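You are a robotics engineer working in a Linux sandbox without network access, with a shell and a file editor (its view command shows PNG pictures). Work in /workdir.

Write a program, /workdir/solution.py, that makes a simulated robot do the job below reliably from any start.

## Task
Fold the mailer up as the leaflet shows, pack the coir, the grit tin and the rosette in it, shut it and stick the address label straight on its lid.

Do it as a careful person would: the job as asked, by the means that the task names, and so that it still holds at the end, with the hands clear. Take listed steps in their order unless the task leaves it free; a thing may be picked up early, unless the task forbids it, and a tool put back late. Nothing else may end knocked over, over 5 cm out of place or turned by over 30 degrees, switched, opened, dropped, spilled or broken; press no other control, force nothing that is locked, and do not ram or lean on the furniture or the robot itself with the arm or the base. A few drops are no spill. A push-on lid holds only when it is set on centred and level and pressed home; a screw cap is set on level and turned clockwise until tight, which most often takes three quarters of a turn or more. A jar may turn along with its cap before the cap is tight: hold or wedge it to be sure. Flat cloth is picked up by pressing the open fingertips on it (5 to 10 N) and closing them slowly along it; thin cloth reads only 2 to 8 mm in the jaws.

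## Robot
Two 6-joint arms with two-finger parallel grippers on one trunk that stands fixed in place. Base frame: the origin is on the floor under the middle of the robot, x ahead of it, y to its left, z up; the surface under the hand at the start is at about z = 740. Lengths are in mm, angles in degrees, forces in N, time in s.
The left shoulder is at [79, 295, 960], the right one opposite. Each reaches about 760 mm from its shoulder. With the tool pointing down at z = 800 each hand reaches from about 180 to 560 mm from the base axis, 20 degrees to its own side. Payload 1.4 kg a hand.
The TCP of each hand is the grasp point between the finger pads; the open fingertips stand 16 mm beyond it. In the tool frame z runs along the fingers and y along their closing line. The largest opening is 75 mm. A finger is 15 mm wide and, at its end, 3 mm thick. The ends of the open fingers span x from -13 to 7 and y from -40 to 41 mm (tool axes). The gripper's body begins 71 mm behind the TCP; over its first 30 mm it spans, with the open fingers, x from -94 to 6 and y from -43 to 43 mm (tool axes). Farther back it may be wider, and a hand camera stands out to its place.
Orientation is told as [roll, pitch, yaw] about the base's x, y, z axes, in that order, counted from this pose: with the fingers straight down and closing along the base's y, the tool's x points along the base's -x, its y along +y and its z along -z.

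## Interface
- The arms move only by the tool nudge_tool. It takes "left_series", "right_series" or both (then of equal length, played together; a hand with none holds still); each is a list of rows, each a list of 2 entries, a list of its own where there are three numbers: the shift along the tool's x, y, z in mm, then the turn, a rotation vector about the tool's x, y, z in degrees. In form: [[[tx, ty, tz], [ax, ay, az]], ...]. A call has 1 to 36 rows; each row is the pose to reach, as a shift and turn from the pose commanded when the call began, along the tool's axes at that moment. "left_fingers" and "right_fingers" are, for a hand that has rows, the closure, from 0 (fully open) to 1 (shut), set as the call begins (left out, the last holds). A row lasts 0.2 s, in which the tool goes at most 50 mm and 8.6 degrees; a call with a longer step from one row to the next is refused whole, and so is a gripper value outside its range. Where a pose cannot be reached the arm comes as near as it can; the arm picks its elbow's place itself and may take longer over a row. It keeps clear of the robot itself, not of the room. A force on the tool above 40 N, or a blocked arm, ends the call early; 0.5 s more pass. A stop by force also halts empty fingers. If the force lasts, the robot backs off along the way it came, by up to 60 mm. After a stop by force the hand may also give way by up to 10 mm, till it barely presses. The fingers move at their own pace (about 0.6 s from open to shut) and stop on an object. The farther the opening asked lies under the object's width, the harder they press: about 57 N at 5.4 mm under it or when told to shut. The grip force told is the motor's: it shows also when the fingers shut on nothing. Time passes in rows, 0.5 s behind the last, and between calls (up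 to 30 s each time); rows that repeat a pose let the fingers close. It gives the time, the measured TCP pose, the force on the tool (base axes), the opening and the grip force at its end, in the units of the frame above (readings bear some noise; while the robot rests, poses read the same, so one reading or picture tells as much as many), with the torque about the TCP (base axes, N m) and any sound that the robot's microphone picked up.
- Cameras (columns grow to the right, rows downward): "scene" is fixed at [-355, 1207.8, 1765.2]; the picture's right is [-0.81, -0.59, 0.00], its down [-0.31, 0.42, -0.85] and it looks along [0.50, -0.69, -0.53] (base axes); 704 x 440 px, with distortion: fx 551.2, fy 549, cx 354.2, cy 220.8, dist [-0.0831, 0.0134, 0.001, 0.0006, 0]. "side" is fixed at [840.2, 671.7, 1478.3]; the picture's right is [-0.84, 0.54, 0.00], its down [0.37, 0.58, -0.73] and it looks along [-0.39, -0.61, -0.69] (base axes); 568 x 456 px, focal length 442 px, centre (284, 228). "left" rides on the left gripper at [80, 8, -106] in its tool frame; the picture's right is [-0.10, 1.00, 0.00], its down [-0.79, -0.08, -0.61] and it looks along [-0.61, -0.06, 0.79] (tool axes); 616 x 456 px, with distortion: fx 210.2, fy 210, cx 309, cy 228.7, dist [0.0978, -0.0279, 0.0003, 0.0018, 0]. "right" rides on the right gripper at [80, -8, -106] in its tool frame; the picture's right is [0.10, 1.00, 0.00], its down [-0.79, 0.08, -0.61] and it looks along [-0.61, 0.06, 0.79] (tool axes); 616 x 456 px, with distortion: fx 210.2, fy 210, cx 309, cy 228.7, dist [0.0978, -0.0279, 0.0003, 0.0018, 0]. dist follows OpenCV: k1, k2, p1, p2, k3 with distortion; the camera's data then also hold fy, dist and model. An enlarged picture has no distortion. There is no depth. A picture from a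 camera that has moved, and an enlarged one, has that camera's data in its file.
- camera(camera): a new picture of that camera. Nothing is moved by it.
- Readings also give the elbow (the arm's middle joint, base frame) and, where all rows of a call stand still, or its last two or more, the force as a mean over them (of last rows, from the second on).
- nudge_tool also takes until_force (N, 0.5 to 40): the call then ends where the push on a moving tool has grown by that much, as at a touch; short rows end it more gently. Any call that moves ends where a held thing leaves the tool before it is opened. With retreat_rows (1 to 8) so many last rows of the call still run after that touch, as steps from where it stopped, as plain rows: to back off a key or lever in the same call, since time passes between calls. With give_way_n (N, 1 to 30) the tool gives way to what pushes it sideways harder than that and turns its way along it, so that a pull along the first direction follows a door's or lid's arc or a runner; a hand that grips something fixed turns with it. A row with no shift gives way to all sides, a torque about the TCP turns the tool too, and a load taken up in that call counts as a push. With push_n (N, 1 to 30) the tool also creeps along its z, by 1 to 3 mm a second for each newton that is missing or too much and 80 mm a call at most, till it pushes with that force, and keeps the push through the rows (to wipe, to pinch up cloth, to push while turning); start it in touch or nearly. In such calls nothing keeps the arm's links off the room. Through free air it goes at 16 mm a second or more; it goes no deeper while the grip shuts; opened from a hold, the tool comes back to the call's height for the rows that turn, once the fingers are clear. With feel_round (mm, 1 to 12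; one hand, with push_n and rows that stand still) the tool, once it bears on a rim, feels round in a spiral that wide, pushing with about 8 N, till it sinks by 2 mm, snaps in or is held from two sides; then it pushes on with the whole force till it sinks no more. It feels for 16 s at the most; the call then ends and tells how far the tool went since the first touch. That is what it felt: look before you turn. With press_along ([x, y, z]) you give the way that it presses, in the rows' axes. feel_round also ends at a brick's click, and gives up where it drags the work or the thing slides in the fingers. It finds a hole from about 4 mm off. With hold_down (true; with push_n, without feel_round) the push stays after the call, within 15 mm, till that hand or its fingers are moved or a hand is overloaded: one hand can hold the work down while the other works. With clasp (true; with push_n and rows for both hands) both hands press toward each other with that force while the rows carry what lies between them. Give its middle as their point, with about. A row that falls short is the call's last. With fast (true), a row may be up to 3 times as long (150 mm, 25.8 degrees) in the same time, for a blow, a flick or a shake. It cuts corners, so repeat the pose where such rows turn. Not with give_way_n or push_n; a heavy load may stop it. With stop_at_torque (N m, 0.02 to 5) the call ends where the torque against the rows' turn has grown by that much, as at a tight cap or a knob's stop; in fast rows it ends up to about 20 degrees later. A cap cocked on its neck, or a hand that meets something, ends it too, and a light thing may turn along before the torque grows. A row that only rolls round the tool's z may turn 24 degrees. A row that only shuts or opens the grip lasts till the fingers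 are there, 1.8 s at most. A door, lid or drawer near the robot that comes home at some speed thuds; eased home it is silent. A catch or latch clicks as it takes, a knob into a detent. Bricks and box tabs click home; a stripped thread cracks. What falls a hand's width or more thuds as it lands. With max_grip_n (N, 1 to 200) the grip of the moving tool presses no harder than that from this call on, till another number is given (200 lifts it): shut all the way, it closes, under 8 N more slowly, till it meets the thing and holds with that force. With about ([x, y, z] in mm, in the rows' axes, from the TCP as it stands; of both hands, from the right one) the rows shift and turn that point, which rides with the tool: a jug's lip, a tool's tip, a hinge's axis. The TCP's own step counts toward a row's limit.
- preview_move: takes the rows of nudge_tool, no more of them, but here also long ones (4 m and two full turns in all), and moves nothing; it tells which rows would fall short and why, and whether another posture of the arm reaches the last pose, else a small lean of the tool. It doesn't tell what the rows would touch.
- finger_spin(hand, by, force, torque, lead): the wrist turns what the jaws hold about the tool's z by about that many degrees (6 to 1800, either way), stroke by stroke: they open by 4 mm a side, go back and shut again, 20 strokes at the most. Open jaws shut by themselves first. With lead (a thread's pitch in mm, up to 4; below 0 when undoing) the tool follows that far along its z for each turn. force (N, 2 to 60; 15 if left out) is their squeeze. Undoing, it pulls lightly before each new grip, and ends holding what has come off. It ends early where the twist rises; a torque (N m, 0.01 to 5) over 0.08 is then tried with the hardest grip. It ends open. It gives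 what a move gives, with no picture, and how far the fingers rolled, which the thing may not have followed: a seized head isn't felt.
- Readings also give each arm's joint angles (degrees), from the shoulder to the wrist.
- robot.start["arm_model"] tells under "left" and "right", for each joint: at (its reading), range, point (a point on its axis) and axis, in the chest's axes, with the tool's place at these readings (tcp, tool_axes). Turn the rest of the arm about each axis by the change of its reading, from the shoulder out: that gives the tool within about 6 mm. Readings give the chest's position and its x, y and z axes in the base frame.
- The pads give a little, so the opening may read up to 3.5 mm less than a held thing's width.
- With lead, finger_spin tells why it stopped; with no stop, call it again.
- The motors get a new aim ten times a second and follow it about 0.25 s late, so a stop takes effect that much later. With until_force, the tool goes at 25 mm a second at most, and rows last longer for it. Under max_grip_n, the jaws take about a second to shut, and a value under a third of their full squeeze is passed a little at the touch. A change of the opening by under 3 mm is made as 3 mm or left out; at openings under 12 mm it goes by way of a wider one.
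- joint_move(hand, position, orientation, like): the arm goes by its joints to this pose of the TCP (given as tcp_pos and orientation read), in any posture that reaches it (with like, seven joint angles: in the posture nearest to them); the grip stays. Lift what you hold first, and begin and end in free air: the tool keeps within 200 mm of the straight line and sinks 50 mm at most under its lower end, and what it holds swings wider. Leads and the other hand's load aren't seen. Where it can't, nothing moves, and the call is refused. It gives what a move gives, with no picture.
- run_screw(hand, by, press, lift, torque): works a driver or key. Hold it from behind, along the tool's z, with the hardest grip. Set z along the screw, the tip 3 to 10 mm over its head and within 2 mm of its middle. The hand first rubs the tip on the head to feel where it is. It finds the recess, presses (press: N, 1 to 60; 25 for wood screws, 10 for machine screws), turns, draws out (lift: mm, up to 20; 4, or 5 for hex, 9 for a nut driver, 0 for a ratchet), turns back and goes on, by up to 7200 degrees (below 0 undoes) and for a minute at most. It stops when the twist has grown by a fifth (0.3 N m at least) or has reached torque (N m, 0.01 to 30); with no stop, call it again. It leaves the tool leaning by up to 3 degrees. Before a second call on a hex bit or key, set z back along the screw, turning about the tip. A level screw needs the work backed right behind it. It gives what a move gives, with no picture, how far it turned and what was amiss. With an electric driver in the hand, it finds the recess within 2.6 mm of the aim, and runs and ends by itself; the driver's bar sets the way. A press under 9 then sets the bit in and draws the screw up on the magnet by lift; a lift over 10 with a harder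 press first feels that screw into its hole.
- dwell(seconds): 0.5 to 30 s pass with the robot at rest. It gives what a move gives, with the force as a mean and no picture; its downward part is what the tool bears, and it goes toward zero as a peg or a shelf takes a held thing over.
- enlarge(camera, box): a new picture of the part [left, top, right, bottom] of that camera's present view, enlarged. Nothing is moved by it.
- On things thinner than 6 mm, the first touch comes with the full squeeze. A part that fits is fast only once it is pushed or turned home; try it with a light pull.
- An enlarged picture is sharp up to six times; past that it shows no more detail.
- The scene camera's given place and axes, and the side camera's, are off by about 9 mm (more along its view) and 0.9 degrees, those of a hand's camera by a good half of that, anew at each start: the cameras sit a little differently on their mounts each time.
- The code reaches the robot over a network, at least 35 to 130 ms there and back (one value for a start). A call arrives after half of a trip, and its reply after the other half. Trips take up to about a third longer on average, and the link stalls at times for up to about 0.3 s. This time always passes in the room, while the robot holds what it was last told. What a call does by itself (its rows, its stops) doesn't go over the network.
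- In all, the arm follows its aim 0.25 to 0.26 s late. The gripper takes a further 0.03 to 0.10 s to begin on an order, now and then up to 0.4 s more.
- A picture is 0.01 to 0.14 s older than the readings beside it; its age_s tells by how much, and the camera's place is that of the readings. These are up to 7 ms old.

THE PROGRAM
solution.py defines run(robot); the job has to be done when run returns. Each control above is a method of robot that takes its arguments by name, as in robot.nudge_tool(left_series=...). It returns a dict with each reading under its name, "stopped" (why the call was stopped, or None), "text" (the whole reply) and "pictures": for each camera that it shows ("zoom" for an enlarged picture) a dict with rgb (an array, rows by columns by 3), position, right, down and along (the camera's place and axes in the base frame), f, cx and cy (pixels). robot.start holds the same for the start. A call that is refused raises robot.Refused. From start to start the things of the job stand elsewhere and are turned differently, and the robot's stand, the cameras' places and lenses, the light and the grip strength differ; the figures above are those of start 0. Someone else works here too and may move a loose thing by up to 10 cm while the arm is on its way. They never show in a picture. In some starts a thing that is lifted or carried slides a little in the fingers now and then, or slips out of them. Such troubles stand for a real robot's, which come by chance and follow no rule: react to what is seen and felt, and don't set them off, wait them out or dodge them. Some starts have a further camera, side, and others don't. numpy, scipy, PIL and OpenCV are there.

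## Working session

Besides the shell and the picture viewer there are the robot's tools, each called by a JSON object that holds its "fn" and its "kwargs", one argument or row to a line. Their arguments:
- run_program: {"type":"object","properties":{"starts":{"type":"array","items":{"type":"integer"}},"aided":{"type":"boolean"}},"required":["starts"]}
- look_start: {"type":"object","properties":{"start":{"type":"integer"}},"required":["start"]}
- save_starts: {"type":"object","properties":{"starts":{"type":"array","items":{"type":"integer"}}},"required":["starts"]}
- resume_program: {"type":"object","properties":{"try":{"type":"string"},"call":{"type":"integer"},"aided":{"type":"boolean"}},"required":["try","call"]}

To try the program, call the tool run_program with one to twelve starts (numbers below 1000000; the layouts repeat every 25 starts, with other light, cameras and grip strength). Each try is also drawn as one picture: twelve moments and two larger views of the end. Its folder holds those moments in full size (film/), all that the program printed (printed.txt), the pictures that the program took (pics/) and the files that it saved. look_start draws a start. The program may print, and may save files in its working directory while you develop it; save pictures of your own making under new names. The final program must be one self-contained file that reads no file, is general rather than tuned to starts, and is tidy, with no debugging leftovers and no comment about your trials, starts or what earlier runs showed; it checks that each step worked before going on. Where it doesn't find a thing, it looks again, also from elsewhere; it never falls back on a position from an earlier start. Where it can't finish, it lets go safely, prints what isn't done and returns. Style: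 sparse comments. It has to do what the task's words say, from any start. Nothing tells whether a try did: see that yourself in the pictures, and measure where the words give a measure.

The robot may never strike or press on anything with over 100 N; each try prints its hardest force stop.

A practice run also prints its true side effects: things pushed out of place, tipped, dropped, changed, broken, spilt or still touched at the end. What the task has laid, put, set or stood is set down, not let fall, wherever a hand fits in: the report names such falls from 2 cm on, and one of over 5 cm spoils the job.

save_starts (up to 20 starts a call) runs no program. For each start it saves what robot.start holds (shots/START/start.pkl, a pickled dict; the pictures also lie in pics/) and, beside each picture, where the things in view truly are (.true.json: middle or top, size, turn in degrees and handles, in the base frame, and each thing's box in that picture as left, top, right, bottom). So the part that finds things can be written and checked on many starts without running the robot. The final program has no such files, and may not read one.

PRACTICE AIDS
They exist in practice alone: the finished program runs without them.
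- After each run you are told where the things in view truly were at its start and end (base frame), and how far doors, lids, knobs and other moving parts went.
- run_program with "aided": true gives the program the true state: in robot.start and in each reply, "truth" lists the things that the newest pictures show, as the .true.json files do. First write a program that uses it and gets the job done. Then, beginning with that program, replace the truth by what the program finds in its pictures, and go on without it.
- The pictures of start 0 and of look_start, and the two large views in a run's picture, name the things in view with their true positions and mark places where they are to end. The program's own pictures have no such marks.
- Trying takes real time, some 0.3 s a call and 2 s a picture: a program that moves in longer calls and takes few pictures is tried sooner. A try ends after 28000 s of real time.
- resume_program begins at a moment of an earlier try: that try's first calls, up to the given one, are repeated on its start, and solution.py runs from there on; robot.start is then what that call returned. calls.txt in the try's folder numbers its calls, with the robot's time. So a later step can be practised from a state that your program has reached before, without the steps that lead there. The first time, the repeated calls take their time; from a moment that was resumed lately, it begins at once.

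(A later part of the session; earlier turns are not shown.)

```bash
cd /workdir && cat bot.py && cat eye.py && cat dev.py
```

```text
from see import *
JOINTS=[0,1,3,4,5,6]
def lean(ahead=0,out=0):
    "Direction from fingertip to wrist for a lean away from the robot and outward."
    return unit([np.tan(np.radians(ahead)),np.tan(np.radians(out)),1])
def slant(rise,around): return vec(cd(rise)*sd(around),cd(rise)*cd(around),sd(rise))
def heading(c):
    "The camera's side of the hand: 0 is outward, -90 is toward the robot."
    return vec(sd(c),cd(c),0)
class Frame:
    "A place on the table. Each hand sees it mirrored: a runs away from the robot and b outward."
    def __init__(s,x,y,yaw):
        s.o=vec(x,y,TABLE); s.yaw=yaw; s.R=rv((0,0,yaw))
    def axes(s,h): return s.R*(1,SG[h],1)
    def __call__(s,h,tip,up=UP,cam=-90,at=TIP,pad=None):
        A=s.axes(h); T=axes(-A@up,A@(heading(cam) if np.isscalar(cam) else vec(*cam))); p=s.o+A@vec(*tip)-T@at
        if pad is not None: p=p-T[:,1]*np.sign(T[:,1]@A@vec(*pad))*norm(pad)
        return p,T
    def local(s,h,X): return s.axes(h).T@(X-s.o)
    def moved(s,a=0,b=0,turn=0): return Frame(*(s.o+s.R@(a,b,0))[:2],s.yaw+turn)
def reading(r,h):
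    T=Rotation.from_euler('xyz',r[h+'_orientation'],degrees=True).as_matrix()@DOWN
    return vec(*r[h+'_tcp_pos']),T,vec(*r[h+'_joint angles'])[JOINTS]
class Shot:
    "A hand's picture, with the camera's place in the tool's axes."
    def __init__(s,h,picture,r):
        s.h=h; s.cam=Cam(picture); p,T,s.q=reading(r,h); s.mount=T.T@(s.cam.o-p),T.T@s.cam.R
    def place(s,err):
        p,T=true_pose(s.h,s.q,err)
        return p+T@(s.mount[0]+err[12:15]),T@rv(err[15:])@s.mount[1]
    def view(s,err):
        s.cam.o,s.cam.R=s.place(err[s.h])
        return s.cam
def calibrate(sights,tips,blank):
    "Both arms' errors and the blank's place, from where each picture shows the blank and the fingertips."
    def unpack(z): return {L:z[:18]*SPREAD,R:z[18:36]*SPREAD},Mailer(blank.o+(*z[36:38]*30,0),rv(UP*z[38]*5)@blank.R)
    def misfit(z):
        err,box=unpack(z); out=[]
        for shot,o,Q in sights:
            o1,Q1=shot.place(err[shot.h]); d=np.r_[(box.o+box.R@(o+160*Q[:,2])-o1-160*Q1[:,2])/.9,np.degrees(cv2.Rodrigues(box.R@Q@Q1.T)[0][:,0])/.22]
            out+=list(d/np.sqrt(1+norm(d)/4))
        for shot,rays,points in tips:
            e=err[shot.h]; d=(points-shot.mount[0]-e[12:15])@rv(e[15:])@shot.mount[1]; d=(d[:,:2]/d[:,2:]-rays).ravel()*300
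            out+=list(d/np.sqrt(1+norm(d)/4))
        return np.r_[out,z]
    best=least_squares(misfit,np.zeros(39),method='lm',ftol=1e-4)
    return *unpack(best.x),norm(best.fun[:6*len(sights)].reshape(-1,6),1)
def sight(shot,box):
    return shot,box.R.T@(shot.cam.o-box.o),box.R.T@shot.cam.R
def tip_sight(shot,width):
    points=vec((6.2,-2-width/2,16),(6.2,2+width/2,16)) if width>10 else vec((5.9,0,16))
    cam=shot.cam; found=fingertips(cam,cam.px((points-shot.mount[0])@shot.mount[1]@cam.R.T+cam.o))
    return [] if found is None else [(shot,(cam.ray(found)@cam.R)[:,:2],points)]
class Failed(Exception):
    "A step did not work."
def need(fine,trouble):
    if not fine: raise Failed(trouble)
def lifted(pose,z): return pose[0]+UP*z,pose[1]
def drawn(pose,back): return pose[0]-pose[1][:,2]*back,pose[1]
def turned(pose,pivot,turn): return pivot+rv(turn)@(pose[0]-pivot),rv(turn)@pose[1]
def carried(pose,M,T): return T.o+T.R@M.R.T@(pose[0]-M.o),T.R@M.R.T@pose[1]
def margin(h,*poses): return min(ik(h,*pose)[1] for pose in poses)
class Bot:
    "The two arms, commanded and read in true poses."
    def __init__(s,robot):
        s.robot=robot; s.last=robot.start; s.err={h:np.zeros(18) for h in SG}; s.cmd={}; s.pressed={}; s.stop=None; s.misfit=[]
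        s.sync(L,R)
    def call(s,name,**kw):
        r=getattr(s.robot,name)(**kw)
        if 'left_tcp_pos' in r: s.last=r
        return r
    def pose(s,h):
        p,T,q=reading(s.last,h); P,_,T0=fk(h,q); p1,T1=true_pose(h,q,s.err[h])
        return p+p1-P[6],T1@T0.T@T
    def tip(s,h,at=TIP):
        p,T=s.pose(h)
        return p+T@at
    def force(s,h): return vec(*s.last.get(h+'_mean force',s.last[h+'_wrist_force']))
    def width(s,h): return s.last[h+'_grip_width']
    def sync(s,*hands):
        for h in hands: s.cmd[h]=s.pose(h)
    def recalibrate(s,sights,tips,blank):
        s.err,blank,s.misfit=calibrate(sights,tips,blank); s.sync(L,R)
        return blank
    def level(s,h): s.cmd[h]=np.r_[s.cmd[h][0][:2],s.pose(h)[0][2]],s.cmd[h][1]
    def send(s,rows,jaws=None,along=None,**options):
        "Plays poses; tells whether all of them were played."
        for i in range(0,len(next(iter(rows.values()))),36):
            args=dict(options)
            for h in rows:
                p0,T0=read_pose(h,s.cmd[h],s.err[h]); poses=[read_pose(h,row,s.err[h]) for row in rows[h][i:i+36]]
                args[h+'_series']=[[(T0.T@(p-p0)).round(3).tolist(),logR(T0.T@T).round(3).tolist()] for p,T in poses]
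                if jaws and h in jaws: args[h+'_fingers']=1-jaws[h]/75
                if along is not None: args['press_along']=(s.cmd[h][1].T@unit(along)).round(4).tolist()
                s.cmd[h]=rows[h][i:i+36][-1]
            r=s.call('nudge_tool',**args); s.stop=r['stopped'] or ('out of reach' if 'out of reach' in r['text'] else None)
            if s.stop:
                s.sync(*rows)
                return False
        return True
    def insist(s,ways,jaws=None,**options):
        "A move that goes on when card gives way between the fingers."
        for _ in range(3):
            if s.go(ways,jaws,**options) or 'left the tool' not in s.stop: break
    def go(s,ways,jaws=None,step=25,turn=6,rest=0,**options):
        "Moves the hands together through their lists of poses."
        ways={h:[s.cmd[h]]+(w if isinstance(w,list) else [w]) for h,w in ways.items()}; rows={h:[] for h in ways}
        for k in range(1,max(map(len,ways.values()))):
            legs={h:(w[min(k-1,len(w)-1)],w[min(k,len(w)-1)]) for h,w in ways.items()}
            n=1+int(max(max(norm(b[0]-a[0])/step,norm(logR(a[1].T@b[1]))/turn) for a,b in legs.values()))
            for h,(a,b) in legs.items():
                d=logR(a[1].T@b[1]); rows[h]+=[(a[0]+(b[0]-a[0])*i/n,a[1]@rv(d*i/n)) for i in range(1,n+1)]
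        return s.send({h:w+w[-1:]*rest for h,w in rows.items()},jaws,**options)
    def travel(s,goals,jaws=None,step=35):
        "Nearly straight moves in free air on which the wrists turn as their joints do."
        def between(h,k):
            (p0,T0),(p1,T1)=s.cmd[h],goals[h]; P,_,T=fk(h,ik(h,p0,T0)[0]*(1-k)+ik(h,p1,T1)[0]*k); p=p0+(p1-p0)*k
            return p if margin(h,(p,T))>4 else P[6],T
        for _ in range(2):
            if s.go({h:[between(h,k) for k in (.25,.5,.75)]+[goals[h]] for h in goals},jaws,step,8,1): return s.settle(*goals,tries=1,tol=7)
            if s.stop!='out of reach': break
        need(all(norm(s.cmd[h][0]-p)<15 for h,(p,T) in goals.items()),'a hand did not get through: '+s.stop)
    def reaches(s,h,pose):
        p0,T0=read_pose(h,s.cmd[h],s.err[h]); q0,q1=ik(h,p0,T0)[0],ik(h,*read_pose(h,pose,s.err[h]))[0]
        rows=[fk(h,q0+(q1-q0)*k) for k in (.25,.5,.75,1)]
        text=s.call('preview_move',**{h+'_series':[[(T0.T@(P[6]-p0)).tolist(),logR(T0.T@T).tolist()] for P,_,T in rows]})['text']
        return 'row 4' not in text
    def shift(s,ways,jaws=None,**options):
        return s.send({h:[(s.cmd[h][0]+d,s.cmd[h][1]) for d in ds] for h,ds in ways.items()},jaws,**options)
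    def jaws(s,h,width,rows=2,**options): return s.shift({h:[0*UP]*rows},{h:width},**options)
    def settle(s,*hands,tries=2,tol=1.2):
        "Takes out what a hand in free air stands off its command."
        goal=dict(s.cmd)
        for _ in range(tries):
            off={h:goal[h][0]-s.pose(h)[0] for h in hands}
            if max(map(norm,off.values()))<tol: break
            if not s.shift({h:[d*min(.8,12/(norm(d)+1e-9))]*2 for h,d in off.items()}): return
        s.cmd.update(goal)
    def turn(s,h,axis,angle,at,step=3,**options):
        p,T=s.cmd[h]; n=int(abs(angle)/step)+1
        return s.send({h:[turned((p,T),p+T@at,axis*angle*min(1,i/n)) for i in range(1,n+2)]},**options)
    def feel(s,h,force=8):
        "Lowers the hand till it stands on something."
        for rows in (5,3,3,3,3,3):
            z=s.tip(h)[2]; s.shift({h:[0*UP]*rows},push_n=force,along=-UP)
            if z-s.tip(h)[2]<1 or s.force(h)[2]>force+1: break
        s.level(h)
    def hold(s,h,force=22):
        s.feel(h); s.pressed[h]=0*UP; more=force-8
        for _ in range(3):
            d=give(h,s.pose(h),-UP*more,TIP); n=int(norm(d)/8)+1; s.pressed[h]=s.pressed[h]+d
            s.shift({h:[d*min(1,i/n) for i in range(1,n+2)]}); more=force+2-s.force(h)[2]
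            if more<5: break
    def unhold(s,h,away=50*UP):
        d=-s.pressed.pop(h,0*UP); s.shift({h:[d/2,d,d]+[d+away*i/3 for i in (1,2,3,3)]}); s.sync(h)
    @property
    def place(s): return Frame(*s.box.o[:2],np.degrees(np.arctan2(-s.box.R[0,1],s.box.R[1,1])))
    def expect(s,place=None,**angles):
        "Tells the model of the mailer what has been done to it."
        if place: s.box=Mailer(place.o,place.R,s.box.A)
        s.box.A.update({n.replace('_',' '):a for n,a in angles.items()})
    def shot(s,h):
        r=s.call('camera',camera=h)
        return Shot(h,r['pictures'][h],s.last)
def give(h,pose,force,at):
    "How far the command has to lead for a fingertip to push with this force."
    P,A,T=fk(h,ik(h,*pose)[0]); J=np.cross(A,(P[6]+T@at-P[:6])/1000).T
    return 1000*J@(J.T@force/STIFFNESS)
def lead(h,pose,force,at=EDGE): return pose[0]+give(h,pose,force,at),pose[1]
from bot import *
VIEWS=[((-20,120,130),(-10,10),-90),((30,130,110),(-5,20),0),((-40,130,110),(-35,10),-45),((20,120,120),(-25,15),-160),((70,130,130),(-4,5),-60),((-50,130,120),(-5,38),-90)]
def parked(h): return vec(300,SG[h]*300,930),DOWN
def park(B,*hands,jaws=None):
    B.go({h:lifted(B.cmd[h],max(0,890-B.cmd[h][0][2])) for h in hands},step=35)
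    B.travel({h:parked(h) for h in hands},jaws)
def seen(found): return found[2]>40 and found[1]>.27*found[2]
def fit_blank(cam,blank):
    "The blank as a badly known camera sees it."
    spread=about(blank,cam.o,8,3); best=fit(cam,blank,spread)
    for u,v in [(1,0),(-1,0),(0,1),(0,-1),(1,1),(-1,-1),(1,-1),(-1,1)]:
        if best[1]>max(30,.36*best[2]): break
        best=max(best,fit(cam,moved(blank,spread[:,3:]@(cam.R@(u,v,0))*1.2),spread),key=lambda f:f[1])
    return best
def find_blank(B):
    cams=[B.shot(h).view(B.err) for h in SG]+[Cam(B.call('camera',camera='scene')['pictures']['scene'])]
    found=[(fit(cam,guess,about(guess,cam.o,8,2)),guess) for cam in cams for guess in blank_guesses(cam)]
    best,guess=max(found,key=lambda f:f[0][1])
    print('blank',guess.o,best[1:])  #D
    return guess if seen(best) else None
def survey(B):
    "Finds the flat blank and learns from pictures of it how far the arms' readings are off."
    park(B,L,R,jaws={L:75,R:75}); tips=[t for h in SG for t in tip_sight(B.shot(h),B.width(h))]
    for attempt in range(4):
        blank=find_blank(B)
        if blank is None:
            B.travel({h:(vec(260+40*attempt,SG[h]*(150+30*attempt),980),DOWN) for h in SG}); continue
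        W=Frame(np.clip(blank.o[0],350,400),np.clip(blank.o[1],-30,50),0); sights=[]
        for i in range(len(VIEWS)):
            views={L:VIEWS[i],R:VIEWS[i-2]}
            B.travel({h:W(h,tip,lean(*up),cam) for h,(tip,up,cam) in views.items()},{L:0,R:0})
            for h in SG:
                shot=B.shot(h); tips+=tip_sight(shot,0); found=fit_blank(shot.view(B.err),blank)
                print(h,i,'%.0f/%d'%found[1:],end=' ')  #D
                if seen(found): sights.append(sight(shot,found[0]))
            if sights: blank=B.recalibrate(sights,tips,blank)
        good={h:sum(s.h==h and e<4 for (s,_,_),e in zip(sights,B.misfit)) for h in SG}
        print(good,B.misfit)  #D
        if min(good.values())>3 and sum(good.values())>=len(sights)-1: return blank
        B.err={h:np.zeros(18) for h in SG}; B.sync(L,R); park(B,L,R)
    raise Failed('the blank was not found')
def lookout(M,h): return M(h,(-55,215,170),lean(-8,20))
def search(cam,box,tilt,loose):
    "Tries places all around the one where the mailer was."
    guesses=[moved(box,np.r_[x,y,0,0,0,turn,np.zeros(len(NAMES)-1)]) for x in range(-110,111,22) for y in range(-110,111,22) for turn in (-20,-10,0,10,20) if x*x+y*y<125**2]
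    rough=[fit(cam,guess,about(guess,guess.o,10,4)[:,[0,1,5]],(7,3.5)) for guess in guesses]
    return max((follow(cam,f[0],5,tilt,**loose) for f in sorted(rough,key=lambda f:.2*f[2]-f[1])[:4]),key=lambda f:f[1])
def look(B,h,shift=8,tilt=0,free=True,**loose):
    "Brings the model of the mailer up to date from a hand's picture; a free hand may look from elsewhere."
    for attempt in range(3):
        cam=B.shot(h).view(B.err); box,share,_=follow(cam,B.box,shift,tilt,**loose)
        B.judge(h,cam,shift,tilt,loose,box,share)  #D
        if share<.27: box,share,_=search(cam,B.box,tilt,loose)
        if share>=.27:
            B.box=box
            return B.place
        if not free: break
        B.go({h:lifted(B.cmd[h],max(0,900-B.cmd[h][0][2]))}); B.travel({h:lifted(lookout(B.place.moved(-25*attempt),h),25*attempt)})
    raise Failed('the mailer is not to be seen as it should be')
def approach(B,h,pose,jaws=None,**spread):
    "Goes to a pose by the mailer and looks from there, till the mailer is seen to stay put."
    for _ in range(4):
        goal=pose(B.place); B.travel({h:goal},None if jaws is None else {h:jaws}); M=look(B,h,**spread)
        if norm(pose(M)[0]-B.cmd[h][0])<25: return M
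    raise Failed('the mailer does not stay put')
def review(B,h,jaws=None,**spread): return approach(B,h,lambda M:lookout(M,h),jaws,**spread)
import sys, pickle, glob, os, traceback
from bot import *
from PIL import Image
np.set_printoptions(precision=1,suppress=True,linewidth=200)
FULL={'front':'front wall','back':'back wall','lid':'lid','tuck':'tuck flap'}
for k in SG: FULL.update({k+' '+a:k+' '+b for a,b in [('front ear',)*2,('back ear',)*2,('wing','lid wing'),('outer','outer wall'),('top','wall top'),('inner','inner wall')]})
def extra(r): return [l for l in r['text'].split('\n') if l and not l.startswith(('left_','right_','chest','time_s','left joints','right joints'))]
def short(n): return n if ' ' not in n else n[0].upper()+(''.join(w[0] for w in n.split()[1:]) if 'ear' in n else n.split()[1][:3])
def true_things(th,X=lambda p:p):
    def rim(c,yaw,a,b,z): return [X(vec(*c[:2],0)+rv(UP*yaw)@(u*a/2,v*b/2,740+z)) for u in np.linspace(-1,1,9) for v in np.linspace(-1,1,9) if max(abs(u),abs(v))==1]
    t=th['address label']; P=rim(t['centre']+rv(UP*(t['yaw']+90))[:,0]*37.7,t['yaw'],120,118,77)
    t=th['grit tin']; P+=rim(t['centre'],t['yaw'],100,260,9)+rim(t['centre'],t['yaw'],60,215,42)
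    return np.array(P)
class Dev(Bot):
    n=0; gauge=None
    def __init__(s,robot):
        s.th={}; s.note(robot.start); super().__init__(robot)
    def note(s,r):
        for t in r.get('truth',[]): s.th[t['name']]=t
        if r.get('truth'):
            s.fresh={t['name'] for t in r['truth']}
            if 'mailer' not in s.fresh and 'mailer' in s.th:
                Q,t=Mailer((0,0,0),np.eye(3),s.angles()).panels(); A,Bq=[],[]
                for n in ('front','back','left outer','right outer','lid'):
                    if 'mailer '+FULL[n] in s.fresh:
                        P=np.array(PARTS[n][3]); i=NAMES.index(n); A.append(complex(*(Q[i]@(*(P.min(0)+P.max(0))/2,0)+t[i])[:2])); Bq.append(complex(*s.th['mailer '+FULL[n]]['centre'][:2]))
                if len(A)>1 and np.std(A)>25:
                    A,Bq=np.array(A),np.array(Bq); k=((Bq-Bq.mean())*np.conj(A-A.mean())).sum(); k/=abs(k); c=Bq.mean()-k*A.mean()
                    s.th['mailer']=dict(s.th['mailer'],centre=[c.real,c.imag,741],yaw=np.degrees(np.angle(k))-90,tilt=0)
    def call(s,name,**kw):
        s.n+=1; r=super().call(name,**kw); s.note(r)
        if name=='preview_move': return r
        f=sys._getframe(1)
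        while f.f_back and f.f_code.co_filename.endswith(('bot.py','dev.py')): via=f.f_code.co_name; f=f.f_back
        notes=[e[:6]+'..'+e[e.find('(row'):][:90] if 'out of reach' in e else e[:110] for e in extra(r) if 'stops so far' not in e and (name not in ('camera','enlarge') or 'heard' in e)]
        hands=[h for h in SG if h+'_series' in kw]
        if hands or notes:
            T=s.truth() if s.gauge else Frame(380,0,0); out='%d %s:%d %s'%(s.n,f.f_code.co_name,f.f_lineno,via[:4])
            for h in hands: out+=' %s %d %d %d F %d %d %d w%.3g'%(h[0].upper(),*T.local(h,s.tip(h)).round(),*(T.axes(h).T@s.force(h)).round(),round(s.width(h),1))
            if s.gauge:
                if not hasattr(s,'told'): s.told={}
                now=s.angles()|{'x':T.o[0],'y':T.o[1],'yaw':T.yaw,'tilt':s.th['mailer']['tilt']}
                for n,a in now.items():
                    if abs(a-s.told.get(n,0))>=2: s.told[n]=a; out+=' %s=%.0f'%(short(n),a)
            print(out,*['!! '+e for e in notes])
        return r
    def judge(s,h,cam,shift,tilt,loose,box,share):
        true=s.model() if s.gauge else box; f=sys._getframe(2)
        while f.f_code.co_filename.endswith('eye.py'): f=f.f_back
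        os.makedirs('looks',exist_ok=True); pickle.dump((h,cam.rgb,cam.o,cam.R,cam.f,cam.c,cam.dist,s.box,shift,tilt,loose,true,[n for n,f in FULL.items() if 'mailer '+f in s.fresh]),open('looks/%03d.pkl'%s.n,'wb'))
        print('%d %s:%d LOOK %s q%.2f err %d %d r%.1f t%.0f'%(s.n,f.f_code.co_name,f.f_lineno,h[0].upper(),share,*(true.R.T@(box.o-true.o))[:2].round(),logR(true.R.T@box.R)[2],norm(logR(true.R.T@box.R)[:2])),' '.join('%s=%.0f/%.0f%s'%(short(n),box.A[n],true.A[n],'' if 'mailer '+FULL[n] in s.fresh else '?') for n in NAMES[1:] if loose.get(n.replace(' ','_'),0)>3 or abs(box.A[n]-true.A[n])>6 and 'mailer '+FULL[n] in s.fresh))
    def true_things(s):
        import t1
        here=os.getcwd(); os.chdir('/workdir'); th=t1.things(int(here.split('start')[-1])%25); os.chdir(here)
        return true_things(th,s.X)
    def set_gauge(s,box):
        if 'mailer' not in s.th: return
        m=s.th['mailer']; Q=box.R@rv((0,0,-m['yaw']-90)); s.gauge=Q,box.o-Q@(*m['centre'][:2],740); print('gauge',box.o[:2]-m['centre'][:2],logR(Q)[2].round(1))
    def X(s,p): return s.gauge[0]@p+s.gauge[1]
    def truth(s):
        m=s.th['mailer']; return Frame(*s.X(m['centre'])[:2],m['yaw']+90+logR(s.gauge[0])[2])
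    def angles(s): return {n:s.th['mailer '+f]['now'] for n,f in FULL.items() if 'mailer '+f in s.th}
    def st(s,M,tag,h,*names,at=TIP,side=None):
        if 'mailer' not in s.th: return print(tag,h[0],M.local(h,s.tip(h,at)).round(),'F',s.force(h).round(),'w%.0f'%s.width(h))
        T=s.truth(); d=M.R.T@(T.o-M.o); full=lambda n:'mailer '+FULL.get(n,FULL.get((side or h)+' '+n))
        A=' '.join('%s=%s'%(''.join(w[0] for w in n.split()) if ' ' in n else n[:3],'%.0f'%s.th[full(n)]['now'] if full(n) in s.fresh else '?') for n in names)
        print(tag,h[0],M.local(h,s.tip(h,at)).round().astype(int),'F',(M.axes(h).T@s.force(h)).round().astype(int),'w%.0f'%s.width(h),A,'M %.0f %.0f r%.0f t%.0f'%(*d[:2],T.yaw-M.yaw,s.th['mailer']['tilt']))
    def all(s): print('  ALL',' | '.join(f"{n} {a:.0f}" for n,a in s.angles().items() if abs(a)>2),'| M',s.truth().o[:2],'%.0f'%s.truth().yaw)
    def pic(s,cam,name=None):
        p=s.call('camera',camera=cam)['pictures'][cam]
        if name: Image.fromarray(p['rgb']).save(name+'.png')
        return p
    def zoom(s,cam,X,w,name):
        if not hasattr(s,'cams'): s.cams={}
        if cam not in s.cams: s.cams[cam]=Cam(s.pic(cam))
        c=s.cams[cam].px(X); H,W=s.cams[cam].rgb.shape[:2]; h=w*H/W; x=np.clip(c[0],w,W-w); y=np.clip(c[1],h,H-h)
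        Image.fromarray(s.call('enlarge',camera=cam,box=[int(x-w),int(y-h),int(x+w),int(y+h)])['pictures']['zoom']['rgb']).save(name+'.png')
    def model(s):
        T=s.truth(); m=s.th['mailer']; box=Mailer(T.o,T.R,s.angles())
        if m['tilt'] or any(s.th.get(k,{'centre':[0,0,0]})['centre'][2]>746 for k in ('mailer','mailer front wall') if k in s.fresh and s.th[k].get('now',0)<3):
            def off(v):
                b=Mailer(T.o+v[:3],T.R@rv(v[3:]),box.A); Q,t=b.panels(); out=[]
                for n,f in [('base',0),*FULL.items()]:
                    k='mailer '+f if f else 'mailer'
                    if k in s.fresh and n.split()[-1] in ('base','front','back','outer','inner','top'):
                        P=np.array(PARTS[n][3]); i=NAMES.index(n); out+=list(Q[i]@(*(P.min(0)+P.max(0))/2,0)+t[i]-s.X(s.th[k]['centre']))
                return np.r_[out,v*.05]
            v=least_squares(off,np.zeros(6)).x; box=Mailer(T.o+v[:3],T.R@rv(v[3:]),box.A)
        return box
    def keep(s,h,tag):
        shot=s.shot(h); pickle.dump((shot.h,shot.cam.rgb,*shot.place(s.err[h]),s.model(),[n for n,f in FULL.items() if 'mailer '+f in s.fresh]),open('/workdir/keep/%s_%s.pkl'%(os.getcwd().split('/')[-1][:3]+'%d'%s.last['time_s'],tag),'wb'))
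    def __getstate__(s): return {k:v for k,v in s.__dict__.items() if k!='robot'}
def key(r): return '/workdir/ck/%.1f_%.1f_%.1f.pkl'%(r['time_s'],*r['left_tcp_pos'][:2])
def mark(B,stage):
    B.stage=stage; os.makedirs('/workdir/ck',exist_ok=True); pickle.dump(B,open(key(B.last),'wb')); print('== %s /%d t=%.0f'%(stage,B.n,B.last['time_s']))
def begin(robot):
    sys.stdout=open('log.txt','w',buffering=1)
    if robot.start['time_s']==0: B=Dev(robot); B.stage=None; return B
    now=vec(robot.start['time_s'],*robot.start['left_tcp_pos'][:2]); far=lambda f: round(norm((vec(*map(float,f.split('/')[-1][:-4].split('_')))-now)*(.5,1,1)),2)
    fs=[f for f in glob.glob('/workdir/ck/*.pkl') if far(f)<3]
    if not fs:
        f=max([f for f in glob.glob('/workdir/ck/*.pkl') if float(f.split('/')[-1].split('_')[0])<now[0]],key=os.path.getmtime); print('older',f)
        B=pickle.load(open(f,'rb')); B.robot=robot; B.last=robot.start; B.note(robot.start); B.sync(L,R); return B
    B=pickle.load(open(min(fs,key=far),'rb')); B.robot=robot; return B
def play(robot,stages,until=None):
    B=begin(robot); stages=[(f.__name__,f) for f in stages]; names=[n for n,f in stages]
    for n,f in stages[names.index(B.stage) if B.stage else 0:]:
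        mark(B,n)
        if n==until: return
        try: f(B)
        except Failed as e: print('FAILED',e); B.all(); B.pic(L,'zL'); B.pic(R,'zR'); return
    mark(B,'end')
```

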